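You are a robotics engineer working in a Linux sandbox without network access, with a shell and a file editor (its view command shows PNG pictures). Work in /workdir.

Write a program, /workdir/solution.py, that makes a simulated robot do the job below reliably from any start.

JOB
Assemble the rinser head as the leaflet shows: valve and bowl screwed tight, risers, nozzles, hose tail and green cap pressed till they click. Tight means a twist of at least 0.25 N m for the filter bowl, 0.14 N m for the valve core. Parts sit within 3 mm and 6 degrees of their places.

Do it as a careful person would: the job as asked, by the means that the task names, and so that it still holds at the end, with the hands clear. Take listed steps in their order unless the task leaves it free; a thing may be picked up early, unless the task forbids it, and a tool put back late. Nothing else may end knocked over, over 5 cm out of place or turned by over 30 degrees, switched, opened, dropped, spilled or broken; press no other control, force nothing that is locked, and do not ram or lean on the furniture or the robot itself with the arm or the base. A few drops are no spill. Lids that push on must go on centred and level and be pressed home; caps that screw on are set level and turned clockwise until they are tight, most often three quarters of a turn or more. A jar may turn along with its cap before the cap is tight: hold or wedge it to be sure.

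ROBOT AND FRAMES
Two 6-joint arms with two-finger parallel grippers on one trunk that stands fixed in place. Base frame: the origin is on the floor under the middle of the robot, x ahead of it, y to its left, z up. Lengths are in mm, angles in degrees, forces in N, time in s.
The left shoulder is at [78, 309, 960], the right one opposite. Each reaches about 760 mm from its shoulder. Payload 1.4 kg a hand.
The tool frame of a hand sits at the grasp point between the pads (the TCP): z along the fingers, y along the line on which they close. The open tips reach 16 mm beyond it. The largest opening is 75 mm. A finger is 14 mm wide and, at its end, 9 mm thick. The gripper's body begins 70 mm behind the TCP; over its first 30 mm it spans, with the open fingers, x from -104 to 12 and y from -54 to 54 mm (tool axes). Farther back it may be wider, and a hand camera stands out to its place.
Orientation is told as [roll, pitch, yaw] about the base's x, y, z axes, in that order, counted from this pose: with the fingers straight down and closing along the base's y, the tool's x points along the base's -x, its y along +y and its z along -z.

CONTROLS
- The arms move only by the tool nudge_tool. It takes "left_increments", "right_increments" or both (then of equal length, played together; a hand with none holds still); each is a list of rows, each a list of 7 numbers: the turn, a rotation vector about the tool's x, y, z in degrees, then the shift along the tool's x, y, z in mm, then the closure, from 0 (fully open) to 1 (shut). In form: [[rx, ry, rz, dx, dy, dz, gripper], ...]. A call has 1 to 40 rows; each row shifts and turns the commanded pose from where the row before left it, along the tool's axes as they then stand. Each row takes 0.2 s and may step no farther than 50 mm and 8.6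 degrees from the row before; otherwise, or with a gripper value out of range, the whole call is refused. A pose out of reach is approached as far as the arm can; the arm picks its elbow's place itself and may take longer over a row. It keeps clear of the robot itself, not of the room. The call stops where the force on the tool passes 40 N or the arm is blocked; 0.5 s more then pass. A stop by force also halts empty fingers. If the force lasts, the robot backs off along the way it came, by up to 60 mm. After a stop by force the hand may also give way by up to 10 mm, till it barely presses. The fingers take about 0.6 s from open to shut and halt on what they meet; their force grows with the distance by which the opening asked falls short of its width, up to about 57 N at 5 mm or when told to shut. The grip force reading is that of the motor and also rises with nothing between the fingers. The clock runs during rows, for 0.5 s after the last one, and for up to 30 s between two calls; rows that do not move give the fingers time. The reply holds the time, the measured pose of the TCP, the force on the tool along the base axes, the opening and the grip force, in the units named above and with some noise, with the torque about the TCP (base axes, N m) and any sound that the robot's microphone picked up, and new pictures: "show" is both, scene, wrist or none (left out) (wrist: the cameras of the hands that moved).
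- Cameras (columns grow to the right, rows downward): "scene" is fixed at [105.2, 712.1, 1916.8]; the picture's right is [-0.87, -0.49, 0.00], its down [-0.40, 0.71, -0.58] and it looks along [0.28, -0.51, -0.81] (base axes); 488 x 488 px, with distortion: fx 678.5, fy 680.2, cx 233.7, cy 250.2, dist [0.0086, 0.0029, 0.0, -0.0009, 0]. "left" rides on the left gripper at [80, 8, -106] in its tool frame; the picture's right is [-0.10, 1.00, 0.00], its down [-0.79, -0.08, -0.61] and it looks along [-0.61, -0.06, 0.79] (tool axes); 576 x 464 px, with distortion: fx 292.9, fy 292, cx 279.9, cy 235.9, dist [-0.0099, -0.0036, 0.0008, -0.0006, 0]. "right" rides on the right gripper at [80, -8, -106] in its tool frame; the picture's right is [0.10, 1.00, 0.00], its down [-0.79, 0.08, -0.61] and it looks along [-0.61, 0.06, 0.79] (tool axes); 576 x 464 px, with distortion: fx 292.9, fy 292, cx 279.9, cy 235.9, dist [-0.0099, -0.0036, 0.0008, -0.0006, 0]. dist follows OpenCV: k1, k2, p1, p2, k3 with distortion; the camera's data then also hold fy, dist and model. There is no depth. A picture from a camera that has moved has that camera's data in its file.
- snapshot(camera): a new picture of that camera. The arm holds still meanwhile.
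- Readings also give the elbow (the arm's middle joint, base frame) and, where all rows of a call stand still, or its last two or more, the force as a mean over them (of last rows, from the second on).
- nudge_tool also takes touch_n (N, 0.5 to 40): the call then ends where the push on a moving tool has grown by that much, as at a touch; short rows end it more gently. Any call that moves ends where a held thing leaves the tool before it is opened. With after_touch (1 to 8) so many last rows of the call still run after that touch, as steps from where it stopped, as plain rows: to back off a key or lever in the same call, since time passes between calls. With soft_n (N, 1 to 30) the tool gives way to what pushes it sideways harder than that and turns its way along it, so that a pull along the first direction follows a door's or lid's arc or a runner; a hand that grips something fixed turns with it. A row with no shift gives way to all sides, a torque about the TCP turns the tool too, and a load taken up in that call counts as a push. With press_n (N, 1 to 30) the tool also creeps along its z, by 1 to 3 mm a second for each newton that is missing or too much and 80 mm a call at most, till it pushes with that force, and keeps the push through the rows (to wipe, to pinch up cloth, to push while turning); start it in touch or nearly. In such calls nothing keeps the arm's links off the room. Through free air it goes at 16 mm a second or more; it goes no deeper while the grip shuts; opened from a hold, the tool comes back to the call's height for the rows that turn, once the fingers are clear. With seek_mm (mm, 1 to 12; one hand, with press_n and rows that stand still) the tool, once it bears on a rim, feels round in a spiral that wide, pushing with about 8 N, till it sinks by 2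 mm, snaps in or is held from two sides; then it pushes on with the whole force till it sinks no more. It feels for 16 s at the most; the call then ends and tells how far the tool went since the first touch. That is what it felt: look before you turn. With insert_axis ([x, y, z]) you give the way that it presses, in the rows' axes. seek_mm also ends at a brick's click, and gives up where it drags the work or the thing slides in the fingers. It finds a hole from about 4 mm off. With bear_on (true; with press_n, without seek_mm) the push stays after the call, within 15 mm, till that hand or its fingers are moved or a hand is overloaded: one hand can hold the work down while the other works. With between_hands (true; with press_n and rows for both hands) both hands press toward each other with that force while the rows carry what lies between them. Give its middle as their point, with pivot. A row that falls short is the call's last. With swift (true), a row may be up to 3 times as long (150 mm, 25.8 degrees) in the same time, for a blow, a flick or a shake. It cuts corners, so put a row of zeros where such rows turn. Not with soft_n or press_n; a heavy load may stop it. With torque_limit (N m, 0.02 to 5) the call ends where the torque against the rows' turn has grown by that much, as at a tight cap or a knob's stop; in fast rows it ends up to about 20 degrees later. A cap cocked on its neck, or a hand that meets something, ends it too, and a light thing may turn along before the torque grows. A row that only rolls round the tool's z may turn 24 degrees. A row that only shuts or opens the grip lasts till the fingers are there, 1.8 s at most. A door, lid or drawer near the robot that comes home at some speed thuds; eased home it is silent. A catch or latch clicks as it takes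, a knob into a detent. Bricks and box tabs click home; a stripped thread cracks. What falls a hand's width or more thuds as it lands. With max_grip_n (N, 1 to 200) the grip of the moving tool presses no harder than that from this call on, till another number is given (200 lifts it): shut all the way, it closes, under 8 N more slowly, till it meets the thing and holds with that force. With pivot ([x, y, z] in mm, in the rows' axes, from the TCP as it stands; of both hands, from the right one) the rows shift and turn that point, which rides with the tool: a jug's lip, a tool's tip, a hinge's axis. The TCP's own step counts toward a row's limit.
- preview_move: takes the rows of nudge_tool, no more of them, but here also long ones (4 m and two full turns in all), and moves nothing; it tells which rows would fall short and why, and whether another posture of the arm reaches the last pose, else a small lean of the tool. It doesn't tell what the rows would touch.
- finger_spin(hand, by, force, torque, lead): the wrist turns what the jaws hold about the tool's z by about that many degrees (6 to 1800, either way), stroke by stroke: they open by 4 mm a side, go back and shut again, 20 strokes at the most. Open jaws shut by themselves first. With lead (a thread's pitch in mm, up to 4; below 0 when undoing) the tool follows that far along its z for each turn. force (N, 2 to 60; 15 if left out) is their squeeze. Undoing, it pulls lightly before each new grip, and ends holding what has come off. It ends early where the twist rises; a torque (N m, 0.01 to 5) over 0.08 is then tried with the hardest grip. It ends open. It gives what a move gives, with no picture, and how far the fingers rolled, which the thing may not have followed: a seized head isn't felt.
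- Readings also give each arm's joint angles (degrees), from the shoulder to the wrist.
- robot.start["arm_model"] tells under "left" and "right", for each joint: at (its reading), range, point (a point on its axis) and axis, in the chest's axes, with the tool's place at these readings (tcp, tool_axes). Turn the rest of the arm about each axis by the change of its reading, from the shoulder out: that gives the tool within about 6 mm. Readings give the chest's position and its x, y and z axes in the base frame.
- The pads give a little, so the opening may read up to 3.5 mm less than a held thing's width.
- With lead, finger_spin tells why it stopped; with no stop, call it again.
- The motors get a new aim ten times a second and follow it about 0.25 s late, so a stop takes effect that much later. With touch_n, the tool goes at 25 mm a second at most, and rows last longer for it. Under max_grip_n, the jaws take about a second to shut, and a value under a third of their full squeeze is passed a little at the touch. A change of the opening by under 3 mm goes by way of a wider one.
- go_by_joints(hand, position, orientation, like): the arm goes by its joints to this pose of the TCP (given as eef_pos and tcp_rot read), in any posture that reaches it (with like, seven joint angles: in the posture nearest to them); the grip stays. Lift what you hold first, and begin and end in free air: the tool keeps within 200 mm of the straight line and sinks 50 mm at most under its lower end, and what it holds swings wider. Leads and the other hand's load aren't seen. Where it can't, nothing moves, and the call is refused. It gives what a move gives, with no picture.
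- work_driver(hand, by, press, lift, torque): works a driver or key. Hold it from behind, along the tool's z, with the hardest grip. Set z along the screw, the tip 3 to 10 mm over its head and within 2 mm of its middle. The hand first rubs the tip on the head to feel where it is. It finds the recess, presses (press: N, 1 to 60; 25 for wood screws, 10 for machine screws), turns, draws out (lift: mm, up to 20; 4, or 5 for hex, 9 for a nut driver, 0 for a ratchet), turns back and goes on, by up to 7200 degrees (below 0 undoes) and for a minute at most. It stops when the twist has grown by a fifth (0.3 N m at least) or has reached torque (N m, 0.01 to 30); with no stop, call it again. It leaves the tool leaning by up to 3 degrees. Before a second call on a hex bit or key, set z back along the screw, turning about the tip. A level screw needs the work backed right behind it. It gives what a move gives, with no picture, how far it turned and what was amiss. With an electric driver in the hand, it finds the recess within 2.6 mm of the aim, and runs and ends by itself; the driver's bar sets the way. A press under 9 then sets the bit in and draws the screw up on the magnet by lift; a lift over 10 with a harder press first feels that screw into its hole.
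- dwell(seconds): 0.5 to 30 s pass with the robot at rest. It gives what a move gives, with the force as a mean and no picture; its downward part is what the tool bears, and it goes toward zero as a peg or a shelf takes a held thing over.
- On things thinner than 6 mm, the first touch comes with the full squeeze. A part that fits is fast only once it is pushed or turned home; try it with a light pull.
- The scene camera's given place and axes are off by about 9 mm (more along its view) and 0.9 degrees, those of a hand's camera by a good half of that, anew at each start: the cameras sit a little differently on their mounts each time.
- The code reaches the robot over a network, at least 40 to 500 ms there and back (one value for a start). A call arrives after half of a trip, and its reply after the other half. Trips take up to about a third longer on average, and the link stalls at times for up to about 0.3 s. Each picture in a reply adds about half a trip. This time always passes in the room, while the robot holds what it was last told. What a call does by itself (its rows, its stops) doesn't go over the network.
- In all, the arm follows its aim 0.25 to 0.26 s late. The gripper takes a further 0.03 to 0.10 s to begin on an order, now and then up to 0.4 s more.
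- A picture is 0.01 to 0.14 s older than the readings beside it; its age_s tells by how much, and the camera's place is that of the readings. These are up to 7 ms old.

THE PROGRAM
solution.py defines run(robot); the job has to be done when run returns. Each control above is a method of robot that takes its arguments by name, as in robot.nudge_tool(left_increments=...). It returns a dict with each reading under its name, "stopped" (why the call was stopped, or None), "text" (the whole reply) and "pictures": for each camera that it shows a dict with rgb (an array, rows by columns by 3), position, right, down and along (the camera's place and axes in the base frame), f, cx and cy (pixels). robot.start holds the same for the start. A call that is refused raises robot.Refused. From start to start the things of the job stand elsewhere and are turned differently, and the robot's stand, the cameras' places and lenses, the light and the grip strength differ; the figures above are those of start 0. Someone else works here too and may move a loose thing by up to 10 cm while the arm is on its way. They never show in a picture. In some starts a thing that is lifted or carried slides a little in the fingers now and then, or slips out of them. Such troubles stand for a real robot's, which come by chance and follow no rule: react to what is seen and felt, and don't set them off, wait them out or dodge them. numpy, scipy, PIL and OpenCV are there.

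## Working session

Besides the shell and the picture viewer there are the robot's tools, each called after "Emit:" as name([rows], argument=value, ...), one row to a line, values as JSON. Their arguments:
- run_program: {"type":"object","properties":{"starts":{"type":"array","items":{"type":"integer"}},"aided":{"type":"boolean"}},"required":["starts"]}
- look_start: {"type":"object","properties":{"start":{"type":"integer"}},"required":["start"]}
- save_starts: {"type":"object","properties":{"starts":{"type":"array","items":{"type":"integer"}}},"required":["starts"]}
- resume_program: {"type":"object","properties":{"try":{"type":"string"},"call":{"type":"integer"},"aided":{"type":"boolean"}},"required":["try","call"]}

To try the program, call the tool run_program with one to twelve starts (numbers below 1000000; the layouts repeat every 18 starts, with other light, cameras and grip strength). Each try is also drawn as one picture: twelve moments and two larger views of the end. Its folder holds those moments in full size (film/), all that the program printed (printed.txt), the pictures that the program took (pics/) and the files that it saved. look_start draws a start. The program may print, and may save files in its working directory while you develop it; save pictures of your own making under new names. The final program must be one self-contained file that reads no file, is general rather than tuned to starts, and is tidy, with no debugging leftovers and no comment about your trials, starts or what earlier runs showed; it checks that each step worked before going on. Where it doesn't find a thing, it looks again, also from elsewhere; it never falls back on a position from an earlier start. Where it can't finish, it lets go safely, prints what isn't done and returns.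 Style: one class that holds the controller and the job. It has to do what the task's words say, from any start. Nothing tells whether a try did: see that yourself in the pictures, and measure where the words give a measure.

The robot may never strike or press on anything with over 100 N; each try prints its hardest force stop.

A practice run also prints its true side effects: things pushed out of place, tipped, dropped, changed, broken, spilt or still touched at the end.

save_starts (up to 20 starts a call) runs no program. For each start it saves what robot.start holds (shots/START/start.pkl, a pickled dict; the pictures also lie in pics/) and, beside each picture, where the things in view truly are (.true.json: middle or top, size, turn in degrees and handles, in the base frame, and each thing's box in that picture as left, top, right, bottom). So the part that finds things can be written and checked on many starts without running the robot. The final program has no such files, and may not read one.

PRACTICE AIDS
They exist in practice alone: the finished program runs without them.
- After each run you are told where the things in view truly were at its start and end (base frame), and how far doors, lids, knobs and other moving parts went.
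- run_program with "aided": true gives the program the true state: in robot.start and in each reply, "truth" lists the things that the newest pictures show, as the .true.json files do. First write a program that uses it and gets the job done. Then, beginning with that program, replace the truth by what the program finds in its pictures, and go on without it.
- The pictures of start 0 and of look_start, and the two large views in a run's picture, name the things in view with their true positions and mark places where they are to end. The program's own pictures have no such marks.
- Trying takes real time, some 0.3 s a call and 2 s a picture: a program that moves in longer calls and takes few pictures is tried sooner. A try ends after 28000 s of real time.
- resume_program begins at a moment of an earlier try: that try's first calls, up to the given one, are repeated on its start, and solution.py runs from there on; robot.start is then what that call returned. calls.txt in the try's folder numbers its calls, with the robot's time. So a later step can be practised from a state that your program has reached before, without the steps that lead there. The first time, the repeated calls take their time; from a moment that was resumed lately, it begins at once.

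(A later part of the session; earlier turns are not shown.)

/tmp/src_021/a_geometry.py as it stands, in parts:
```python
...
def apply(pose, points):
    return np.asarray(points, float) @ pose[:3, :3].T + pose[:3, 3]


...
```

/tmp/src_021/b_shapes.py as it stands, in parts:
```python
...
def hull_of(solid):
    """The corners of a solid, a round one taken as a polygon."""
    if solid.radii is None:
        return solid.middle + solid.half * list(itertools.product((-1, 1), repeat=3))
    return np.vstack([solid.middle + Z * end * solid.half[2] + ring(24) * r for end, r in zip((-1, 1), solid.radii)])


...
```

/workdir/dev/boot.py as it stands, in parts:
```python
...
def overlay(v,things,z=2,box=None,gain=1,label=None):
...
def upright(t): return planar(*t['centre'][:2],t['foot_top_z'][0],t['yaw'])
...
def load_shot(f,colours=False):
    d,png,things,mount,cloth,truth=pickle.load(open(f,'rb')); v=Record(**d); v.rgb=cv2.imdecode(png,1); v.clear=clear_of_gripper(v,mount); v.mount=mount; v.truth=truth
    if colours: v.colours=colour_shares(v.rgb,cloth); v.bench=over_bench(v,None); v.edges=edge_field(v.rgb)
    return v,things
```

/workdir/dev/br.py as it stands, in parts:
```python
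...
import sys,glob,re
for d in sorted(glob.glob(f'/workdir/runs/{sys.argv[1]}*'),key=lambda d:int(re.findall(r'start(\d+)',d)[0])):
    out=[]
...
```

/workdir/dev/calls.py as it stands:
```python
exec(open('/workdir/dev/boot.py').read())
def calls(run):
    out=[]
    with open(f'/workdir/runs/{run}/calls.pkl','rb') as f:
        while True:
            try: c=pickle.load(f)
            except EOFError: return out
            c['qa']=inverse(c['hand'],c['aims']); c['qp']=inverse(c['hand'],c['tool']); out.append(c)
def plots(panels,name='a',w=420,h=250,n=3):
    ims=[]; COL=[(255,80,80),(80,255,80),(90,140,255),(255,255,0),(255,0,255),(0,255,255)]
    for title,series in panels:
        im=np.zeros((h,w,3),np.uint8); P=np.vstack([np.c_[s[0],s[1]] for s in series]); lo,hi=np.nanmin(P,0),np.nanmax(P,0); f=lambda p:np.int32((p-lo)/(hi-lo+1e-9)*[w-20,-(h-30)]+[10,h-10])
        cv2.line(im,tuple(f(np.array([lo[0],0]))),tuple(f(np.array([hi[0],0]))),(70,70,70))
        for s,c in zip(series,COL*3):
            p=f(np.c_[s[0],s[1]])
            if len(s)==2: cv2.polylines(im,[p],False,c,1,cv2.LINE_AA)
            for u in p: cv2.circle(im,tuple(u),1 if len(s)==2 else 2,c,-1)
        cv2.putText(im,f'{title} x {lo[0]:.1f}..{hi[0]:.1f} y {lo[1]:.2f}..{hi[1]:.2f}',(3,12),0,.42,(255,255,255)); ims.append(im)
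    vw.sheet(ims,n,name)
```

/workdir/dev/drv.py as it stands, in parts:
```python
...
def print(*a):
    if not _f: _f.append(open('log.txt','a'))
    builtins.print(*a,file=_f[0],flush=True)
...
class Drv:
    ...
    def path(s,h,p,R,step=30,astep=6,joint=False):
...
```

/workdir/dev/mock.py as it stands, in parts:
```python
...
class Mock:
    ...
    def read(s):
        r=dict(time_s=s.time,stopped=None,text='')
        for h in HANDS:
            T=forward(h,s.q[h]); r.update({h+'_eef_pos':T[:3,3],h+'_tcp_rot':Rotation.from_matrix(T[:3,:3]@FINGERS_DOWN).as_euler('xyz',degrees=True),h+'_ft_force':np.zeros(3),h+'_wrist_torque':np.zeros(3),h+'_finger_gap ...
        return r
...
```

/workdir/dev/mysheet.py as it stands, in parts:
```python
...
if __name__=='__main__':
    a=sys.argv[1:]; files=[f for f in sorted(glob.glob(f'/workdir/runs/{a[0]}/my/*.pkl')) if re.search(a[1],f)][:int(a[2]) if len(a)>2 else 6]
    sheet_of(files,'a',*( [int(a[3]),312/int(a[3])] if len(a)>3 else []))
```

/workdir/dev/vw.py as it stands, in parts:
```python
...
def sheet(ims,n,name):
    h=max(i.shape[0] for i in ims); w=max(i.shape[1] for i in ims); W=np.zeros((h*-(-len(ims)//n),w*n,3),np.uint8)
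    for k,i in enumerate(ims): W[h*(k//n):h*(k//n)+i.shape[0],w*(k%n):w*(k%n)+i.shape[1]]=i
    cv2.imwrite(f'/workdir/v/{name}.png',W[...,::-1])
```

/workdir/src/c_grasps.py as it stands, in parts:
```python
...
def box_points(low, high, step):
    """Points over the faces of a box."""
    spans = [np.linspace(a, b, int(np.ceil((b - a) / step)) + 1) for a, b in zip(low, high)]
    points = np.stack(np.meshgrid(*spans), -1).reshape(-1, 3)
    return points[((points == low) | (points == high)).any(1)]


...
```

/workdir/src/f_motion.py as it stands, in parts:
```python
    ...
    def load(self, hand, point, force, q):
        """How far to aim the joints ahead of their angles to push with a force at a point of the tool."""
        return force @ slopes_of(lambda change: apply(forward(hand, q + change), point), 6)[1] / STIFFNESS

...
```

```bash
cd /workdir; export OMP_NUM_THREADS=1 OPENBLAS_NUM_THREADS=1; ls runs/026_start6/my | grep look | tr '\n' ' '; ls runs/026_start0/my | grep look_noz | tr '\n' ' '; grep -n "def fit_shape" -A48 src/c_vision.py
```

```text
0052_look_riser.jpg 0052_look_riser.pkl 0100_look_riser.jpg 0100_look_riser.pkl 0127_look_riser.jpg 0127_look_riser.pkl 0160_look_bar.jpg 0160_look_bar.pkl 0186_look_bar.jpg 0186_look_bar.pkl 0222_look_nozzle.jpg 0222_look_nozzle.pkl 0309_look_nozzle.jpg 0309_look_nozzle.pkl 0318_look_nozzle.jpg 0318_look_nozzle.pkl 0347_look_nozzle.jpg 0347_look_nozzle.pkl 0439_look_nozzle.jpg 0439_look_nozzle.pkl 0468_look_nozzle.jpg 0468_look_nozzle.pkl 0471_look_nozzle.jpg 0471_look_nozzle.pkl 0481_look_nozzle.jpg 0481_look_nozzle.pkl 0491_look_nozzle.jpg 0491_look_nozzle.pkl 0499_look_nozzle.jpg 0499_look_nozzle.pkl 0523_look_nozzle.jpg 0523_look_nozzle.pkl 0550_look_nozzle.jpg 0550_look_nozzle.pkl 0553_look_nozzle.jpg 0553_look_nozzle.pkl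 0583_look_nozzle.jpg 0583_look_nozzle.pkl 0619_look_nozzle.jpg 0619_look_nozzle.pkl 0646_look_nozzle.jpg 0646_look_nozzle.pkl 0677_look_nozzle.jpg 0677_look_nozzle.pkl 0715_look_seal.jpg 0715_look_seal.pkl 0740_look_seal.jpg 0740_look_seal.pkl 0750_look_seal.jpg 0750_look_seal.pkl 0219_look_nozzle.jpg 0219_look_nozzle.pkl 0310_look_nozzle.jpg 0310_look_nozzle.pkl 0324_look_nozzle.jpg 0324_look_nozzle.pkl 0394_look_nozzle.jpg 0394_look_nozzle.pkl 0404_look_nozzle.jpg 0404_look_nozzle.pkl 0415_look_nozzle.jpg 0415_look_nozzle.pkl 0441_look_nozzle.jpg 0441_look_nozzle.pkl 0503_look_nozzle.jpg 0503_look_nozzle.pkl 0528_look_nozzle.jpg 0528_look_nozzle.pkl 143:def fit_shape(shape, views, pose_of, doubt, reaches, screens=()):
144-    """Fits a shape to the edges in the views.
145-
146-    pose_of(x) is its pose for the parameters x, whose doubt is a covariance or a list of spreads. Each reach,
147-    in pixels, is one round of looking for edges. Screens are other things that may hide it. Where there are
148-    several views, each may slip a little. The result holds the pose, the parameters with their information
149-    matrix, and how many edge points were looked for and how many matched.
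150-    """
151-    count = len(doubt)
152-    prior = np.eye(count + 2 * len(views)) * (0.5 if len(views) > 1 else 1e4)
153-    prior[:count, :count] = inv(doubt if np.ndim(doubt) == 2 else np.diag(np.square(doubt)))
154-    x, information, matched, sought = np.zeros(len(prior)), prior, 0, 0
155-    for reach in reaches:
156-        pose, moves = slopes_of(lambda change: pose_of(x[:count] + change).ravel(), count)
157-        pose, rows = pose.reshape(4, 4), []
158-        for index, view in enumerate(views):
159-            to_camera, slip = inv(view.eye), slice(count + 2 * index, count + 2 * index + 2)
160-            points, tangents, inward, colours = outline(shape, apply(inv(pose), view.eye[:3, 3]))
161-            pixels, normals = normals_of(view, to_camera @ pose, points, tangents)
162-            keep = is_clear(view, pixels) & ~screened(screens, apply(pose, points), view)
163-            if keep.sum() < 4:
164-                continue
165-            points, inward, colours, pixels, normals = (a[keep] for a in (points, inward, colours, pixels, normals))
166-            inside = project(view, apply(to_camera @ pose, points + 0.05 * inward)) - pixels
167-            normals = normals * np.where((inside * normals).sum(1) > 0, -1, 1)[:, None]
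168-            if reach > 3:
169-                offset, weight = colour_edges(view, pixels + x[slip], normals, colours, reach)
170-            else:
171-                offset, weight = contrast_edges(view, pixels + x[slip], normals, reach)
172-            slopes = np.zeros((len(points), len(x)))
173-            for k in range(count):
174-                moved = project(view, apply(to_camera @ (pose + 0.01 * moves[:, k].reshape(4, 4)), points))
175-                slopes[:, k] = ((moved - pixels) * normals).sum(1) / 0.01
176-            slopes[:, slip] = normals
177-            rows.append((slopes, offset, weight))
178-        if not rows:
179-            break
180-        slopes, offsets, weights = map(np.concatenate, zip(*rows))
181-        change = np.zeros(len(x))
182-        for scale in (reach, reach / 2, reach / 3, reach / 4, reach / 4):
183-            trust = weights / (1 + ((slopes @ change - offsets) / scale) ** 2) / max(reach / 2, 0.8) ** 2
184-            information = slopes.T @ (slopes * trust[:, None]) + prior
185-            change = np.linalg.solve(information, slopes.T @ (trust * offsets) - prior @ x)
186-        x = x + change
187-        matched, sought = (weights * (np.abs(slopes @ change - offsets) < 0.8)).sum(), len(offsets)
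188-    return Record(pose=pose_of(x[:count]), x=x[:count], doubt=inv(information)[:count, :count],
189-                  matched=matched, sought=sought, quality=matched / max(sought, 10))
190-
191-
```

```bash
cd /workdir; export OMP_NUM_THREADS=1 OPENBLAS_NUM_THREADS=1; python3 - <<'E'
exec(open('/workdir/dev/boot.py').read())
ims=[]
for f in ['026_start6/my/0553_look_nozzle','026_start6/my/0740_look_seal','026_start0/my/0394_look_nozzle','026_start6/my/0309_look_nozzle']:
    v,things=load_shot(f'runs/{f}.pkl'); B=[t for t in v.truth if t['name']=='rinser parts board']
    ims.append(overlay(v,things+[('board',upright(t)) for t in B],1.1,None,1.3,f))
    print(v.eye[:3,3].round(),[ (t['centre'],t['yaw']) for t in B])
vw.sheet(ims,2,'a')
E
grep -n '"board"' -A8 src/b_shapes.py | head -30
```

```text
[324.  10. 819.] [([487.0, 141.0, 753.0], -91.0)]
[429. -51. 942.] [([486.0, 139.0, 753.0], -91.0)]
[392. 139. 945.] [([490.0, 140.0, 753.0], -90.0)]
[428.  72. 941.] [([493.0, 143.0, 753.0], -89.0)]
36:    "board": [block("wood", (299.5, 209.6, 9), (0, 0, 0)), block("wood", (290, 39.8, 16.6), (0, -78, 9)),
37-              block("wood", (9.5, 56, 7.5), (0, 0, 9)),
38-              *(drum("brown", 25.6, 25.6, r, 0, (50 * k - 125, -78)) for k, r in enumerate([5.7] * 4 + [6.6, 7.6]))],
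39-    "bar": [block("blue", (195.4, 25.4, 25.4), (0, 0, 0.3)), *(drum("navy", 26, 26, 5.35, 0, (x, 0)) for x in BAR_HOLES)],
40-    "riser": [drum("white", 0, 60, 8, 4.7)],
41-    "nozzle": [drum("yellow", 0, 8.2, 4.85), drum("yellow", 8.2, 18, 9.1), drum("yellow", 18, 25, (9.1, 5)),
42-               drum("black", 25, 25, 1.05)],
43-    "seal": [hoop("red", 21.7, 2.1)],
44-    "cartridge": [drum("blue", 0, 2.2, 14.8, 6.05), drum("white", 2.2, 57.8, 14.6), drum("blue", 57.8, 60, 14.8, 6.05)],
--
51:LANDMARKS = ("manifold", "board")
52-PARTS = {"bar": 1, "seal": 1, "cap": 1, "nozzle": 4, "cartridge": 1, "riser": 2, "bowl": 1, "tail": 1, "core": 1}
53-KEY_COLOUR = {"bar": "blue", "seal": "red", "cap": "green", "nozzle": "yellow", "cartridge": "white", "riser": "white",
54-              "bowl": "glass", "tail": "brass", "core": "steel"}
55-TILTS = {"bar": (0,), "seal": (0,), "cap": (0, 49, 180), "nozzle": (0, 90, 122, 180), "cartridge": (0, 90),
56-         "riser": (0, 90), "bowl": (0, 90, 180), "tail": (0, 90), "core": (0, 71, 90, 126)}  # how each can rest
57-BOTH_WAYS_UP = ("riser", "cartridge", "seal")
58-SHINY = ("core", "tail", "bowl")  # these take on the colours round them, so their edges count for more
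59-LEAST_SCORE = {"core": 0.45, "bowl": 0.55, "tail": 0.7}  # these show their colour less plainly than the others
```

View /workdir/v/a.png

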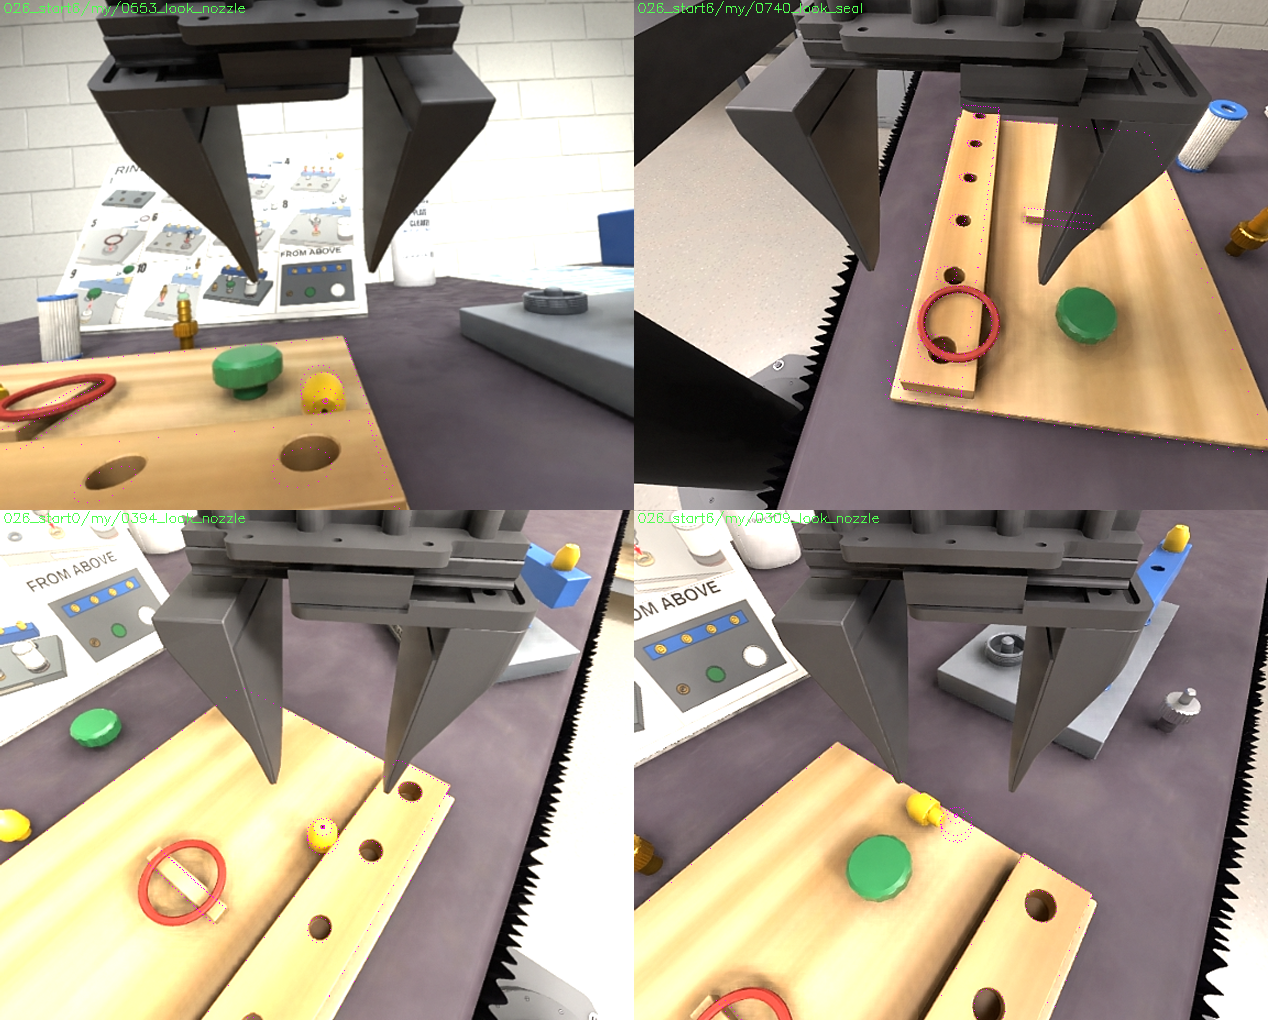

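```bash
cd /workdir; export OMP_NUM_THREADS=1 OPENBLAS_NUM_THREADS=1; cat > dev/moved.py <<'E'
"usage: moved.py RUNPREFIX : things that truly moved between shots without being handled"
import sys,glob,pickle,re,os,numpy as np
from types import SimpleNamespace
for d in sorted(glob.glob(f'/workdir/runs/{sys.argv[1]}*'),key=lambda d:int(re.findall(r'start(\d+)',d)[0])):
    known={}; out=[]; hist=[]
    for f in sorted(glob.glob(d+'/my/*.pkl')):
        lab=os.path.basename(f)[:-4]; n=int(lab[:4]); T=pickle.load(open(f,'rb'))[-1] or []; hist.append((n,lab[5:]))
        for t in T:
            nm=t['name'].split()[-1].replace('pipe','riser'); c=np.array(t['centre']); L=known.setdefault(nm,[])
            near=min(L,key=lambda k:np.linalg.norm(k[0]-c),default=None); many=nm in('nozzle','riser')
            if near is None or many and np.linalg.norm(near[0]-c)>22: L.append([c,t['tilt'],n]); continue
            dd=c-near[0]; handled=any(h[0]>=near[2] and h[1] in('held_'+nm,'fitted_'+nm) for h in hist)
            if (np.linalg.norm(dd)>2.1 or abs(t['tilt']-near[1])>8) and not handled:
                out.append(f"{near[2]}-{n} {nm}{dd.astype(int).tolist()}".replace(', ',',')+(f"t{t['tilt']}" if abs(t['tilt']-near[1])>8 else ''))
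            near[:]=[c,t['tilt'],n]
    print(re.findall(r'start(\d+)',d)[0]+':','; '.join(out[:int(sys.argv[2]) if len(sys.argv)>2 else 12]))
E
python3 dev/moved.py 026; ls runs/026_start6/my | grep jpg | head -22 | tr '\n' ' '
```

```text
0: 
3: 165-171 bar[52,48,0]
4: 382-396 cap[4,46,0]; 625-638 bowl[2,1,0]; 744-864 nozzle[2,-1,0]
6: 222-230 seal[3,3,0]; 222-230 cap[4,2,0]; 222-230 board[3,3,0]; 362-378 bar[1,-2,0]; 454-468 seal[-5,-1,0]; 454-468 cap[-7,0,0]; 454-468 board[-5,-1,0]; 481-491 seal[-2,-1,0]; 553-567 cap[1,-2,0]; 740-750 seal[34,-7,-7]t154; 740-750 cap[5,0,0]; 740-750 board[4,1,0]
8: 87-87 cap[593,-117,221]; 87-90 cap[-593,117,-221]; 90-90 cap[593,-117,221]; 90-114 cap[-593,117,-221]; 114-114 cap[593,-117,221]; 114-117 cap[-593,117,-221]; 117-117 cap[593,-117,221]; 117-129 cap[-593,117,-221]; 129-129 cap[593,-117,221]; 129-135 cap[-593,117,-221]; 141-151 riser[-1,3,0]; 321-321 cap[593,-117,221]
9: 
13: 497-507 cap[3,3,0]
16: 
0052_look_riser.jpg 0060_held_riser.jpg 0063_held_riser.jpg 0066_held_riser.jpg 0094_fitted_riser.jpg 0100_look_riser.jpg 0110_held_riser.jpg 0113_held_riser.jpg 0127_look_riser.jpg 0135_held_riser.jpg 0138_held_riser.jpg 0141_held_riser.jpg 0154_fitted_riser.jpg 0160_look_bar.jpg 0169_held_bar.jpg 0172_held_bar.jpg 0186_look_bar.jpg 0197_held_bar.jpg 0200_held_bar.jpg 0203_held_bar.jpg 0218_fitted_bar.jpg 0222_look_nozzle.jpg 
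```

```bash
cd /workdir; export OMP_NUM_THREADS=1 OPENBLAS_NUM_THREADS=1; cat > dev/free.py <<'E'
"For all calls: solid points of static things (truth) in the tool frame, near the fingers' backs -> what space is known to be free"
exec(open('/workdir/dev/calls.py').read())
pts=[]
for run in sorted(os.path.basename(d) for d in glob.glob('/workdir/runs/026_*')):
    C=calls(run); shots=[(int(os.path.basename(f)[:4]),f) for f in sorted(glob.glob(f'/workdir/runs/{run}/my/*.pkl'))]
    ck=sorted(glob.glob(f'/workdir/cache/ck/{run}_*.pkl'),key=lambda f:int(f.split('_')[-2])); cks=[(int(f.split('_')[-2]),pickle.load(open(f,'rb'))[0]) for f in ck]
    for c in C:
        d=[k for n,k in cks if n<=c['n']]
        if not d or not any(x in c['chain'] for x in('arrive','grip','press','push','lower','stroke','dip')): continue
        d=d[-1]; P=[]
        for th in [*d['landmarks'].values(),*[p for p in d['parts'] if p.seat is not None and p.kind in('nozzle','bar','bowl')]]:
            for s in SHAPES[th.kind]:
                if s.half[2]<=0: continue
                if s.radii is None: Q=box_points(s.middle-s.half,s.middle+s.half,4); Q=Q[Q[:,2]>=s.middle[2]+s.half[2]-.01]
                else: Q=hull_of(s)
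                P.append(apply(inv(c['true'])@th.pose,Q))
        P=np.vstack(P); g=inverse and c['aims'] is not None
        P=P[(P[:,0]<-8)&(P[:,0]>-115)&(P[:,2]>-75)&(np.abs(P[:,1])<38)&(np.abs(P[:,1])>8)]
        if len(P):
            over=(16-(-P[:,0]-7)/1.47)-P[:,2]; k=over.argmax()
            if over[k]>-3: pts.append((run[9:],c['n'],[x for x in c['chain'] if x in('arrive','grip','press','lower','stroke','dip')][:1],P[k].round(),over[k].round(),c['F'],c['held']))
last=None
for p in pts:
    if last and last[0]==p[0] and p[1]-last[1]<4 and p[4]<=last[4]+1: last=p[:4]+(max(p[4],last[4]),); continue
    print(*p); last=p
E
python3 dev/free.py | head -60
```

```text
0 242 ['press'] [-10. -18.  17.] -3.0 [0.8, -1.0, 7.8] nozzle
0 243 ['press'] [ -9. -19.  14.] 1.0 [-0.1, -0.5, 10.1] nozzle
0 280 ['lower'] [ -8. -12.  16.] -1.0 [2.0, 0.2, 0.1] None
0 300 ['lower'] [ -8. -27.  17.] -1.0 [2.1, 0.7, 1.6] None
0 347 ['press'] [-10. -29.  16.] -2.0 [0.4, 1.0, 9.7] nozzle
0 384 ['lower'] [-8.  9. 18.] -3.0 [1.0, 0.2, 0.3] None
0 385 ['lower'] [ -8. -18.  16.] -1.0 [0.3, 0.0, 0.0] None
0 493 ['lower'] [-12. -20.  13.] -1.0 [-0.3, 0.2, 0.7] seal
0 508 ['arrive'] [-10.  34.   8.] 6.0 [3.9, 2.4, 1.4] None
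0 520 ['lower'] [-44.  35.  -6.] -2.0 [5.5, -0.1, 1.3] nozzle
0 554 ['press'] [ -9. -21.  17.] -2.0 [0.0, 0.1, 9.4] nozzle
0 586 ['arrive'] [-8. 19. 15.] 0.0 [0.8, 0.2, 0.5] None
0 588 ['arrive'] [-9. 19. 11.] 4.0 [1.3, 0.9, 0.5] None
0 602 ['dip'] [-11.  15.  12.] 2.0 [1.1, 0.7, 0.0] seal
0 603 ['lower'] [-10.  17.  10.] 4.0 [1.7, 0.6, 1.1] seal
0 604 ['lower'] [-10.  15.   8.] 6.0 [1.7, 0.5, 0.0] seal
0 605 ['lower'] [-10.  15.   4.] 10.0 [0.9, -0.1, 0.4] seal
0 760 ['stroke'] [-65. -38. -26.] 3.0 [3.7, 1.7, 10.8] bowl
0 776 ['stroke'] [-65. -38. -26.] 3.0 [3.1, 0.9, 9.6] bowl
0 791 ['stroke'] [-67. -37. -27.] 3.0 [3.0, 1.6, 10.7] bowl
0 813 ['stroke'] [-67. -37. -29.] 4.0 [3.7, 2.1, 10.0] bowl
0 907 ['arrive'] [-70.  28. -30.] 4.0 [0.8, -0.3, 0.1] None
0 909 ['stroke'] [-69.  28. -34.] 7.0 [0.0, -1.3, 12.0] core
0 915 ['stroke'] [-93. -38. -42.] -0.0 [2.2, 1.2, 11.9] core
0 916 ['stroke'] [-75. -36. -45.] 15.0 [5.5, -0.2, 11.3] core
0 927 ['arrive'] [-70.  29. -33.] 7.0 [1.0, -1.0, -0.2] None
0 929 ['stroke'] [-67.  29. -37.] 12.0 [3.4, -0.7, 13.4] core
0 935 ['stroke'] [-90. -38. -46.] 5.0 [3.1, 1.7, 10.8] core
0 936 ['stroke'] [-75. -35. -48.] 18.0 [3.6, -1.0, 9.1] core
0 947 ['arrive'] [-70.  28. -33.] 7.0 [2.4, 1.4, 2.9] None
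0 949 ['stroke'] [-68.  29. -36.] 11.0 [1.7, -0.7, 11.0] core
0 955 ['stroke'] [-91. -37. -46.] 5.0 [4.6, 1.4, 11.2] core
0 956 ['stroke'] [-75. -35. -48.] 18.0 [2.5, -1.1, 9.9] core
0 986 ['lower'] [ -8. -25.   3.] 12.0 [0.2, 0.0, -0.7] None
0 988 ['press'] [ -8. -24.  -2.] 17.0 [-2.0, -0.2, 1.8] None
0 1004 ['lower'] [ -9. -18.  10.] 5.0 [1.4, -0.3, 0.8] None
0 1006 ['lower'] [ -8. -29.   8.] 8.0 [1.2, 0.0, 0.5] None
13 156 ['arrive'] [-8. 34. 16.] -1.0 [2.3, -0.1, 0.2] None
13 220 ['arrive'] [-8. 37. 14.] 1.0 [1.5, -1.2, -0.4] None
13 260 ['press'] [-10.  10.  15.] -1.0 [0.2, -1.5, 8.9] nozzle
13 261 ['press'] [-9. 11. 13.] 1.0 [-5.1, 2.7, 11.2] nozzle
13 297 ['press'] [-8. 30. 16.] -0.0 [-1.9, -0.1, 3.7] None
13 360 ['press'] [-9.  9. 17.] -2.0 [-0.4, -0.5, 10.8] nozzle
13 394 ['press'] [-8. 23. 18.] -3.0 [0.8, -0.4, 4.2] None
13 397 ['press'] [-8. 11. 14.] 1.0 [-3.0, -2.5, 10.7] None
13 463 ['press'] [-8.  9. 18.] -2.0 [1.1, 1.4, 10.1] nozzle
13 478 ['arrive'] [ -8. -35.  15.] 0.0 [1.1, -0.1, 0.1] None
13 522 ['press'] [-33.  32.   1.] -3.0 [0.8, 0.4, 6.3] nozzle
13 523 ['press'] [-33.  32.  -1.] -1.0 [-0.1, 0.6, 12.5] nozzle
13 554 ['arrive'] [-15.   9.  13.] -3.0 [0.8, -0.6, 0.8] None
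13 565 ['lower'] [ -9. -21.  15.] -0.0 [0.6, -0.5, 0.3] seal
13 580 ['arrive'] [-8.  9. 17.] -2.0 [1.9, 1.8, -0.5] None
13 582 ['grip'] [-8. 22. 13.] 2.0 [0.7, 0.0, 0.6] None
13 591 ['lower'] [-9. 10. 15.] 0.0 [-0.1, 0.0, 0.2] seal
13 605 ['arrive'] [-8. 13. 16.] -1.0 [0.6, 1.4, 0.7] None
13 606 ['grip'] [-8. 17. 13.] 2.0 [-1.4, -0.8, 0.9] None
13 618 ['dip'] [-8. 16. 15.] 0.0 [-1.4, -0.5, 0.5] seal
13 619 ['lower'] [-9. 16. 12.] 3.0 [1.1, 1.1, 2.2] seal
13 622 ['press'] [ -9. -16.   8.] 6.0 [-3.0, 0.2, 1.9] seal
13 893 ['lower'] [-114.  -35.  -58.] 1.0 [0.2, 0.5, 0.3] coreTraceback (most recent call last):
  File "/workdir/dev/free.py", line 25, in <module>
    print(*p); last=p
    ~~~~~^^^^
BrokenPipeError: [Errno 32] Broken pipe
```

```bash
cd /workdir; export OMP_NUM_THREADS=1 OPENBLAS_NUM_THREADS=1; cat > dev/js.py <<'E'
exec(open('/workdir/dev/calls.py').read())
C={c['n']:c for c in calls(sys.argv[1])}; a,b=int(sys.argv[2]),int(sys.argv[3]); q0=C[b]['post']; T0=C[b]['true'][:3,3]
print('q0',q0.round(0))
f=lambda v:' '.join('%5.1f'%x for x in v)
for n in range(a,b+1):
    c=C.get(n)
    if c: print(n,'post',f((c['post']-q0)[:5]),'|bias',f(c['bias'][:5]),'|aim',f((c['qa'][-1]-q0)[:5]),'|q',f((c['q']-q0)[:5]),'|',f(c['true'][:3,3]-T0))
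E
python3 dev/js.py 026_start16 723 733; python3 dev/js.py 026_start0 312 321; python3 dev/js.py 026_start8 143 148
```

```text
q0 [16. 73. 37. 29. 88. -5.]
723 post   0.0  -1.2  -4.4   5.6   0.0 |bias   0.0  -0.2   0.0   0.0   0.0 |aim   0.4  -0.6  -3.8   5.2   0.5 |q   0.3  -1.5  -3.6   5.7   0.1 |   0.1  -1.6  35.9
724 post   0.0   0.0  -5.2   5.7  -0.0 |bias   0.3  -0.5  -0.1  -0.4   0.6 |aim   0.3   0.3  -5.8   4.9   1.1 |q   0.2  -0.3  -5.4   4.8   0.7 |   8.1  -1.0  36.8
725 post   0.0   0.0  -2.9   3.2  -0.0 |bias   0.2  -0.5   0.6  -0.0   0.6 |aim   0.2  -0.1  -1.7   2.8   1.1 |q   0.2   0.9  -1.4   3.0   1.0 |  -4.6   2.0   1.1
726 post   0.0   0.0  -1.2   1.4   0.0 |bias   0.2   0.7  -1.7   0.9   0.8 |aim   0.2   1.1  -3.5   1.9   1.2 |q   0.2   0.3  -2.9   2.3   0.9 |   5.9  -0.6  18.9
727 post   0.0   0.0   0.0   0.0   0.0 |bias   0.2   0.1  -0.9   0.7   0.8 |aim   0.2   0.5  -0.4   0.3   1.2 |q   0.2   1.2   0.2   0.6   1.0 |  -3.7   2.0  -8.5
728 post   0.0   0.0   0.0   0.0   0.0 |bias   0.2   1.0  -3.0   1.6   0.8 |aim   0.2   1.4  -3.5   2.0   1.3 |q   0.2   0.5  -1.9   0.8   0.9 |   6.7  -0.8  13.5
729 post   0.0   0.0   0.0   0.0   0.0 |bias   0.2   0.3  -2.4   1.7   0.9 |aim   0.2   0.7  -1.8   2.0   1.3 |q   0.2   0.3  -0.1   1.2   1.0 |  -1.7   1.4   3.9
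730 post   0.0   0.0   0.0   0.0   0.0 |bias   0.2   0.1  -2.5   0.9   0.9 |aim   0.2   0.5  -3.1   0.5   1.4 |q   0.2  -0.0  -1.9  -0.1   1.2 |  11.5  -1.6  20.1
731 post   0.0   0.0   0.0   0.0   0.0 |bias   0.2  -0.2  -1.3   1.2   0.8 |aim   0.2   0.2  -0.7   1.6   1.3 |q   0.2   0.6   0.3   0.8   1.2 |  -2.7   2.2  -2.3
732 post   0.0   0.0   0.0   0.0   0.0 |bias   0.2   0.4  -2.4   1.2   0.8 |aim   0.2   0.8  -2.9   1.6   1.2 |q   0.2  -0.0  -1.3   0.8   1.3 |   5.5  -0.0  14.4
733 post   0.0   0.0   0.0   0.0   0.0 |bias   0.2  -0.2  -1.5   0.7   0.7 |aim   0.2   0.2  -0.9   0.4   0.2 |q   0.2   0.5   0.3   0.1   0.7 |   0.0   0.0   0.0
q0 [29. 64. 55. 58. 89. -3.]
312 post   0.0   0.0  -4.9   6.1  -0.0 |bias   0.4  -1.2   0.7  -0.3   0.6 |aim   0.4  -0.8  -3.7   5.4   1.0 |q   0.3  -0.7  -3.6   5.6   0.7 |  -5.1  -2.4  17.1
313 post   0.0   0.0  -2.7   3.4  -0.0 |bias   0.3  -0.9   0.7  -0.6   0.5 |aim   0.3  -0.5  -1.4   2.4   1.0 |q   0.3  -0.6  -2.9   3.6   0.7 |  -1.7   0.3  12.4
314 post   0.0   0.0  -1.1   1.4  -0.0 |bias   0.3  -0.8   1.6  -1.3   0.6 |aim   0.3  -0.4   1.1  -0.3   1.0 |q   0.4  -0.3   0.6   0.5   0.8 |  -7.9  -2.3  -4.6
315 post   0.0   0.0   0.0   0.0   0.0 |bias   0.4  -0.5   0.9  -1.1   0.8 |aim   0.4  -0.1   1.4  -1.4   1.3 |q   0.4  -0.3   0.8  -0.9   1.1 |  -3.4  -0.4  -6.6
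316 post   0.0   0.0   0.0   0.0   0.0 |bias   0.4  -0.5   0.7  -0.7   1.0 |aim   0.4  -0.1   0.1  -0.3   1.4 |q   0.4  -0.4   1.0  -0.6   1.2 |  -4.7  -2.0  -6.3
317 post   0.0   0.0   0.0   0.0   0.0 |bias   0.4  -0.6   0.5  -0.7   0.9 |aim   0.4  -0.2  -0.1  -0.3   1.4 |q   0.4  -0.4   0.0  -0.0   1.2 |  -2.4  -0.3  -2.1
318 post   0.0   0.0   0.0   0.0   0.0 |bias   0.4  -0.6   1.1  -1.1   0.9 |aim   0.4  -0.2   1.6  -1.5   1.4 |q   0.4  -0.2   2.0  -1.7   1.2 |  -6.3  -2.6 -11.9
319 post   0.0   0.0   0.0   0.0   0.0 |bias   0.4  -0.4  -0.0  -0.2   0.9 |aim   0.4  -0.0  -0.6   0.2   1.4 |q   0.4  -0.4  -0.1  -0.0   1.2 |  -2.1  -0.4  -1.5
320 post   0.0   0.0   0.0   0.0   0.0 |bias   0.4  -0.6   0.6  -0.6   0.9 |aim   0.4  -0.2   1.2  -1.0   1.4 |q   0.4  -0.2   1.7  -1.4   1.2 |  -5.9  -2.6 -10.4
321 post   0.0   0.0   0.0   0.0   0.0 |bias   0.4  -0.4  -0.3   0.0   0.8 |aim   0.4  -0.0  -0.8   0.4   0.4 |q   0.3  -0.5  -0.4   0.1   0.7 |   0.0   0.0   0.0
q0 [ 18.  75.  30.  52. 109.  32.]
143 post   0.0  -6.7   8.4  -1.7   0.0 |bias   0.1  -0.5   0.5  -2.2   0.0 |aim   0.1  -6.4   9.5  -4.3   0.5 |q   0.1  -7.4  10.1  -4.2   0.1 |   6.4  -3.4  38.3
144 post   0.0  -0.1  -2.5   2.6   0.0 |bias   0.1  -0.8   0.9  -3.5   0.3 |aim   0.1  -0.1   1.1  -0.5   0.7 |q   0.1   1.1  -1.5   1.5   0.5 |   8.5  -3.5  10.4
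145 post   0.0  -0.1  -1.0   1.0   0.0 |bias   0.1   1.0  -1.6  -1.5   0.4 |aim   0.1   1.3   1.1  -0.9   0.9 |q   0.1   0.9   1.2  -0.8   0.6 |   7.5  -2.4   0.8
146 post   0.0   0.0   0.0   0.0   0.0 |bias   0.1   0.8  -3.5   0.7   0.4 |aim   0.1   1.2   1.1   1.1   0.9 |q   0.1   1.0   1.0   1.0   0.6 |   1.0  -0.2  -1.5
147 post   0.0   0.0   0.0   0.0   0.0 |bias   0.1   0.8  -3.5   1.1   0.4 |aim   0.1   1.2   1.1   1.5   0.8 |q   0.1   0.4   1.9   0.7   0.6 |   0.4  -0.1  -0.0
148 post   0.0   0.0   0.0   0.0   0.0 |bias   0.1   0.2  -3.5   1.2   0.4 |aim   0.1   0.6   1.1   1.6   0.8 |q   0.1   0.8   1.0   1.5   0.7 |   0.0   0.0   0.0
```

```bash
cd /workdir; export OMP_NUM_THREADS=1 OPENBLAS_NUM_THREADS=1; grep -h '  arrive' runs/026_*/log.txt | awk '{print $2}' | sort | uniq -c | tr '\n' ' '; python3 - <<'E'
exec(open('/workdir/dev/calls.py').read())
R=[];A=[];W=[]
for run in sorted(os.path.basename(d) for d in glob.glob('/workdir/runs/026_*')):
    C={c['n']:c for c in calls(run)}
    for n,c in C.items():
        p=C.get(n-1)
        if not p or p['hand']!=c['hand']: continue
        if 'lower' in c['chain'] and c['F'][2]<1.5: R.append(((c['true']-p['true'])[2,3],'lower' in p['chain']))
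        if 'approach' in c['chain'] and ('approach' in p['chain']) and norm(c['F'])<5:
            A.append((int(run[9:]),c['hand']=='left',c['q'][2],*(c['qa'][-1]-p['q']),*(c['q']-p['q']),*(c['qa'][-1]-p['qa'][-1])))
R=np.array(R); print('lower steps',np.percentile(R[R[:,1]==1,0],[1,5,25,50,75,95,99]).round(1),'first',np.percentile(R[R[:,1]==0,0],[1,5,25,50,75,95,99]).round(1))
A=np.array(A); print(len(A))
plots([(f'j{j+1}: moved vs (aim - q before)',[(A[m,3+j],A[m,9+j],0) for m in [(np.abs(A[:,3+j])<3)&(np.abs(A[:,9+j])<3)&(A[:,2]>=50),(np.abs(A[:,3+j])<3)&(np.abs(A[:,9+j])<3)&(A[:,2]<50)]]) for j in range(5)],'a',420,330)
E
```

```text
     78 1      45 2      19 3      16 4       7 5       5 6       5 7 lower steps [-6.2 -4.3 -2.1 -1.3 -0.6  0.   0.2] first [-7.8 -6.  -3.6 -1.5 -0.5  0.9  7.1]
1290
```

View /workdir/v/a.png

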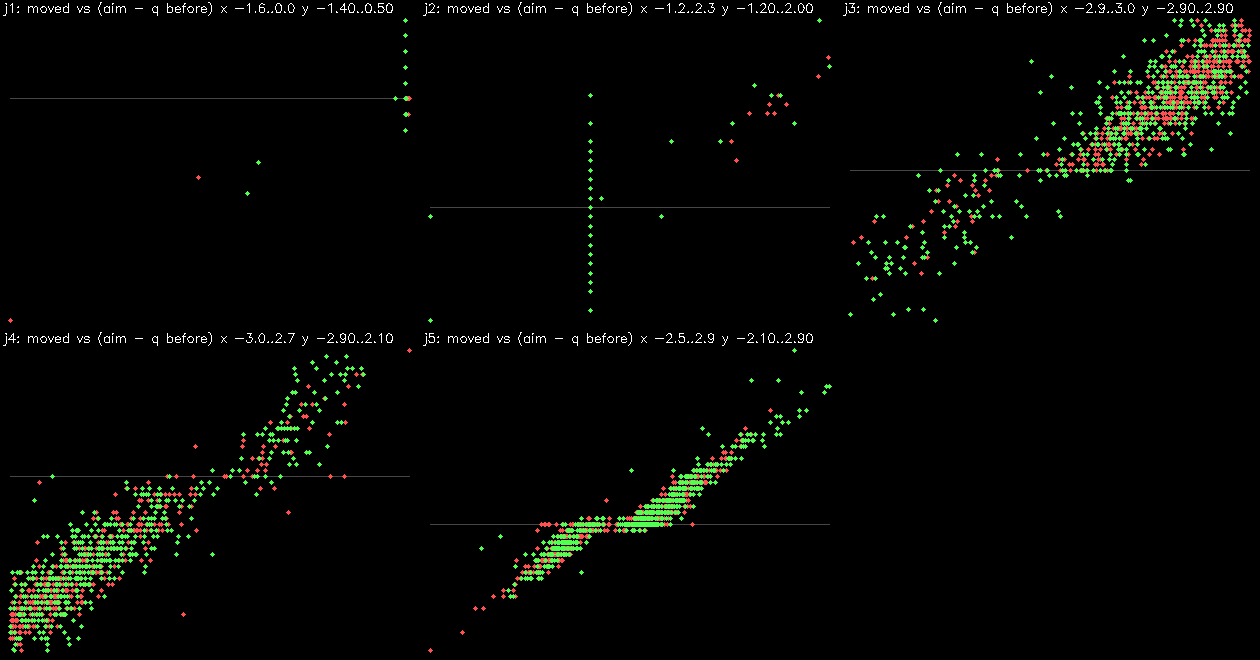

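```bash
cd /workdir; export OMP_NUM_THREADS=1 OPENBLAS_NUM_THREADS=1; python3 - <<'E'
exec(open('/workdir/dev/calls.py').read())
A=[];S=[]
for run in sorted(os.path.basename(d) for d in glob.glob('/workdir/runs/026_*')):
    C={c['n']:c for c in calls(run)}
    for n,c in C.items():
        p=C.get(n-1)
        if not p or p['hand']!=c['hand']: continue
        if 'approach' in c['chain'] and 'approach' in p['chain'] and norm(c['F'])<5 and abs(c['qa'][-1][1]-p['q'][1]-.175)<.05:
            A.append((c['q'][2],*(c['q']-p['q']),*(c['qp']-p['qp']),*(c['q']-c['qp']),*(c['qa'][-1]-c['qp']),*(c['qa'][-1]-p['qa'][-1])))
        if 'still_view' in c['chain']: S.append((*(c['q']-p['q']),*(c['qp']-p['qp']),*(c['tool']-p['tool'])[:3,3]))
A=np.array(A);S=np.array(S)
for lo,hi in((30,42),(42,55),(55,75),(75,130)):
    m=(A[:,0]>lo)&(A[:,0]<=hi); print(lo,m.sum(),'dq',A[m,2].std().round(2),'dqp',A[m,8].std().round(2),'q-qp',A[m,13:19].mean(0),A[m,13:19].std(0))
print('still: dq',S[:,:6].std(0),'dqp',S[:,6:12].std(0),'dpos',S[:,12:].std(0))
m=A[:,0]>42
plots([('dq2 vs d(aim3)',[(A[m,27],A[m,2],0)]),('dq2 vs d(aim2)',[(A[m,26],A[m,2],0)]),('lag3 vs lag2 (going down)',[(A[m&(A[:,3]>.5),20],A[m&(A[:,3]>.5),21],0)])],'a',420,330)
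E
```

```text
30 160 dq 0.3 dqp 0.32 q-qp [-0.01 -0.08  0.17 -0.08 -0.   -0.01] [0.04 0.14 0.29 0.17 0.04 0.05]
42 568 dq 0.16 dqp 0.18 q-qp [-0.   -0.08  0.15 -0.07  0.   -0.01] [0.04 0.09 0.19 0.11 0.04 0.05]
55 307 dq 0.11 dqp 0.13 q-qp [-0.   -0.07  0.11 -0.04  0.   -0.01] [0.05 0.07 0.14 0.09 0.04 0.05]
75 226 dq 0.06 dqp 0.07 q-qp [-0.02 -0.02  0.03  0.    0.   -0.02] [0.05 0.07 0.11 0.08 0.04 0.06]
still: dq [0.03 0.04 0.06 0.04 0.02 0.02] dqp [0.02 0.08 0.14 0.1  0.03 0.03] dpos [0.19 0.18 0.33]
```

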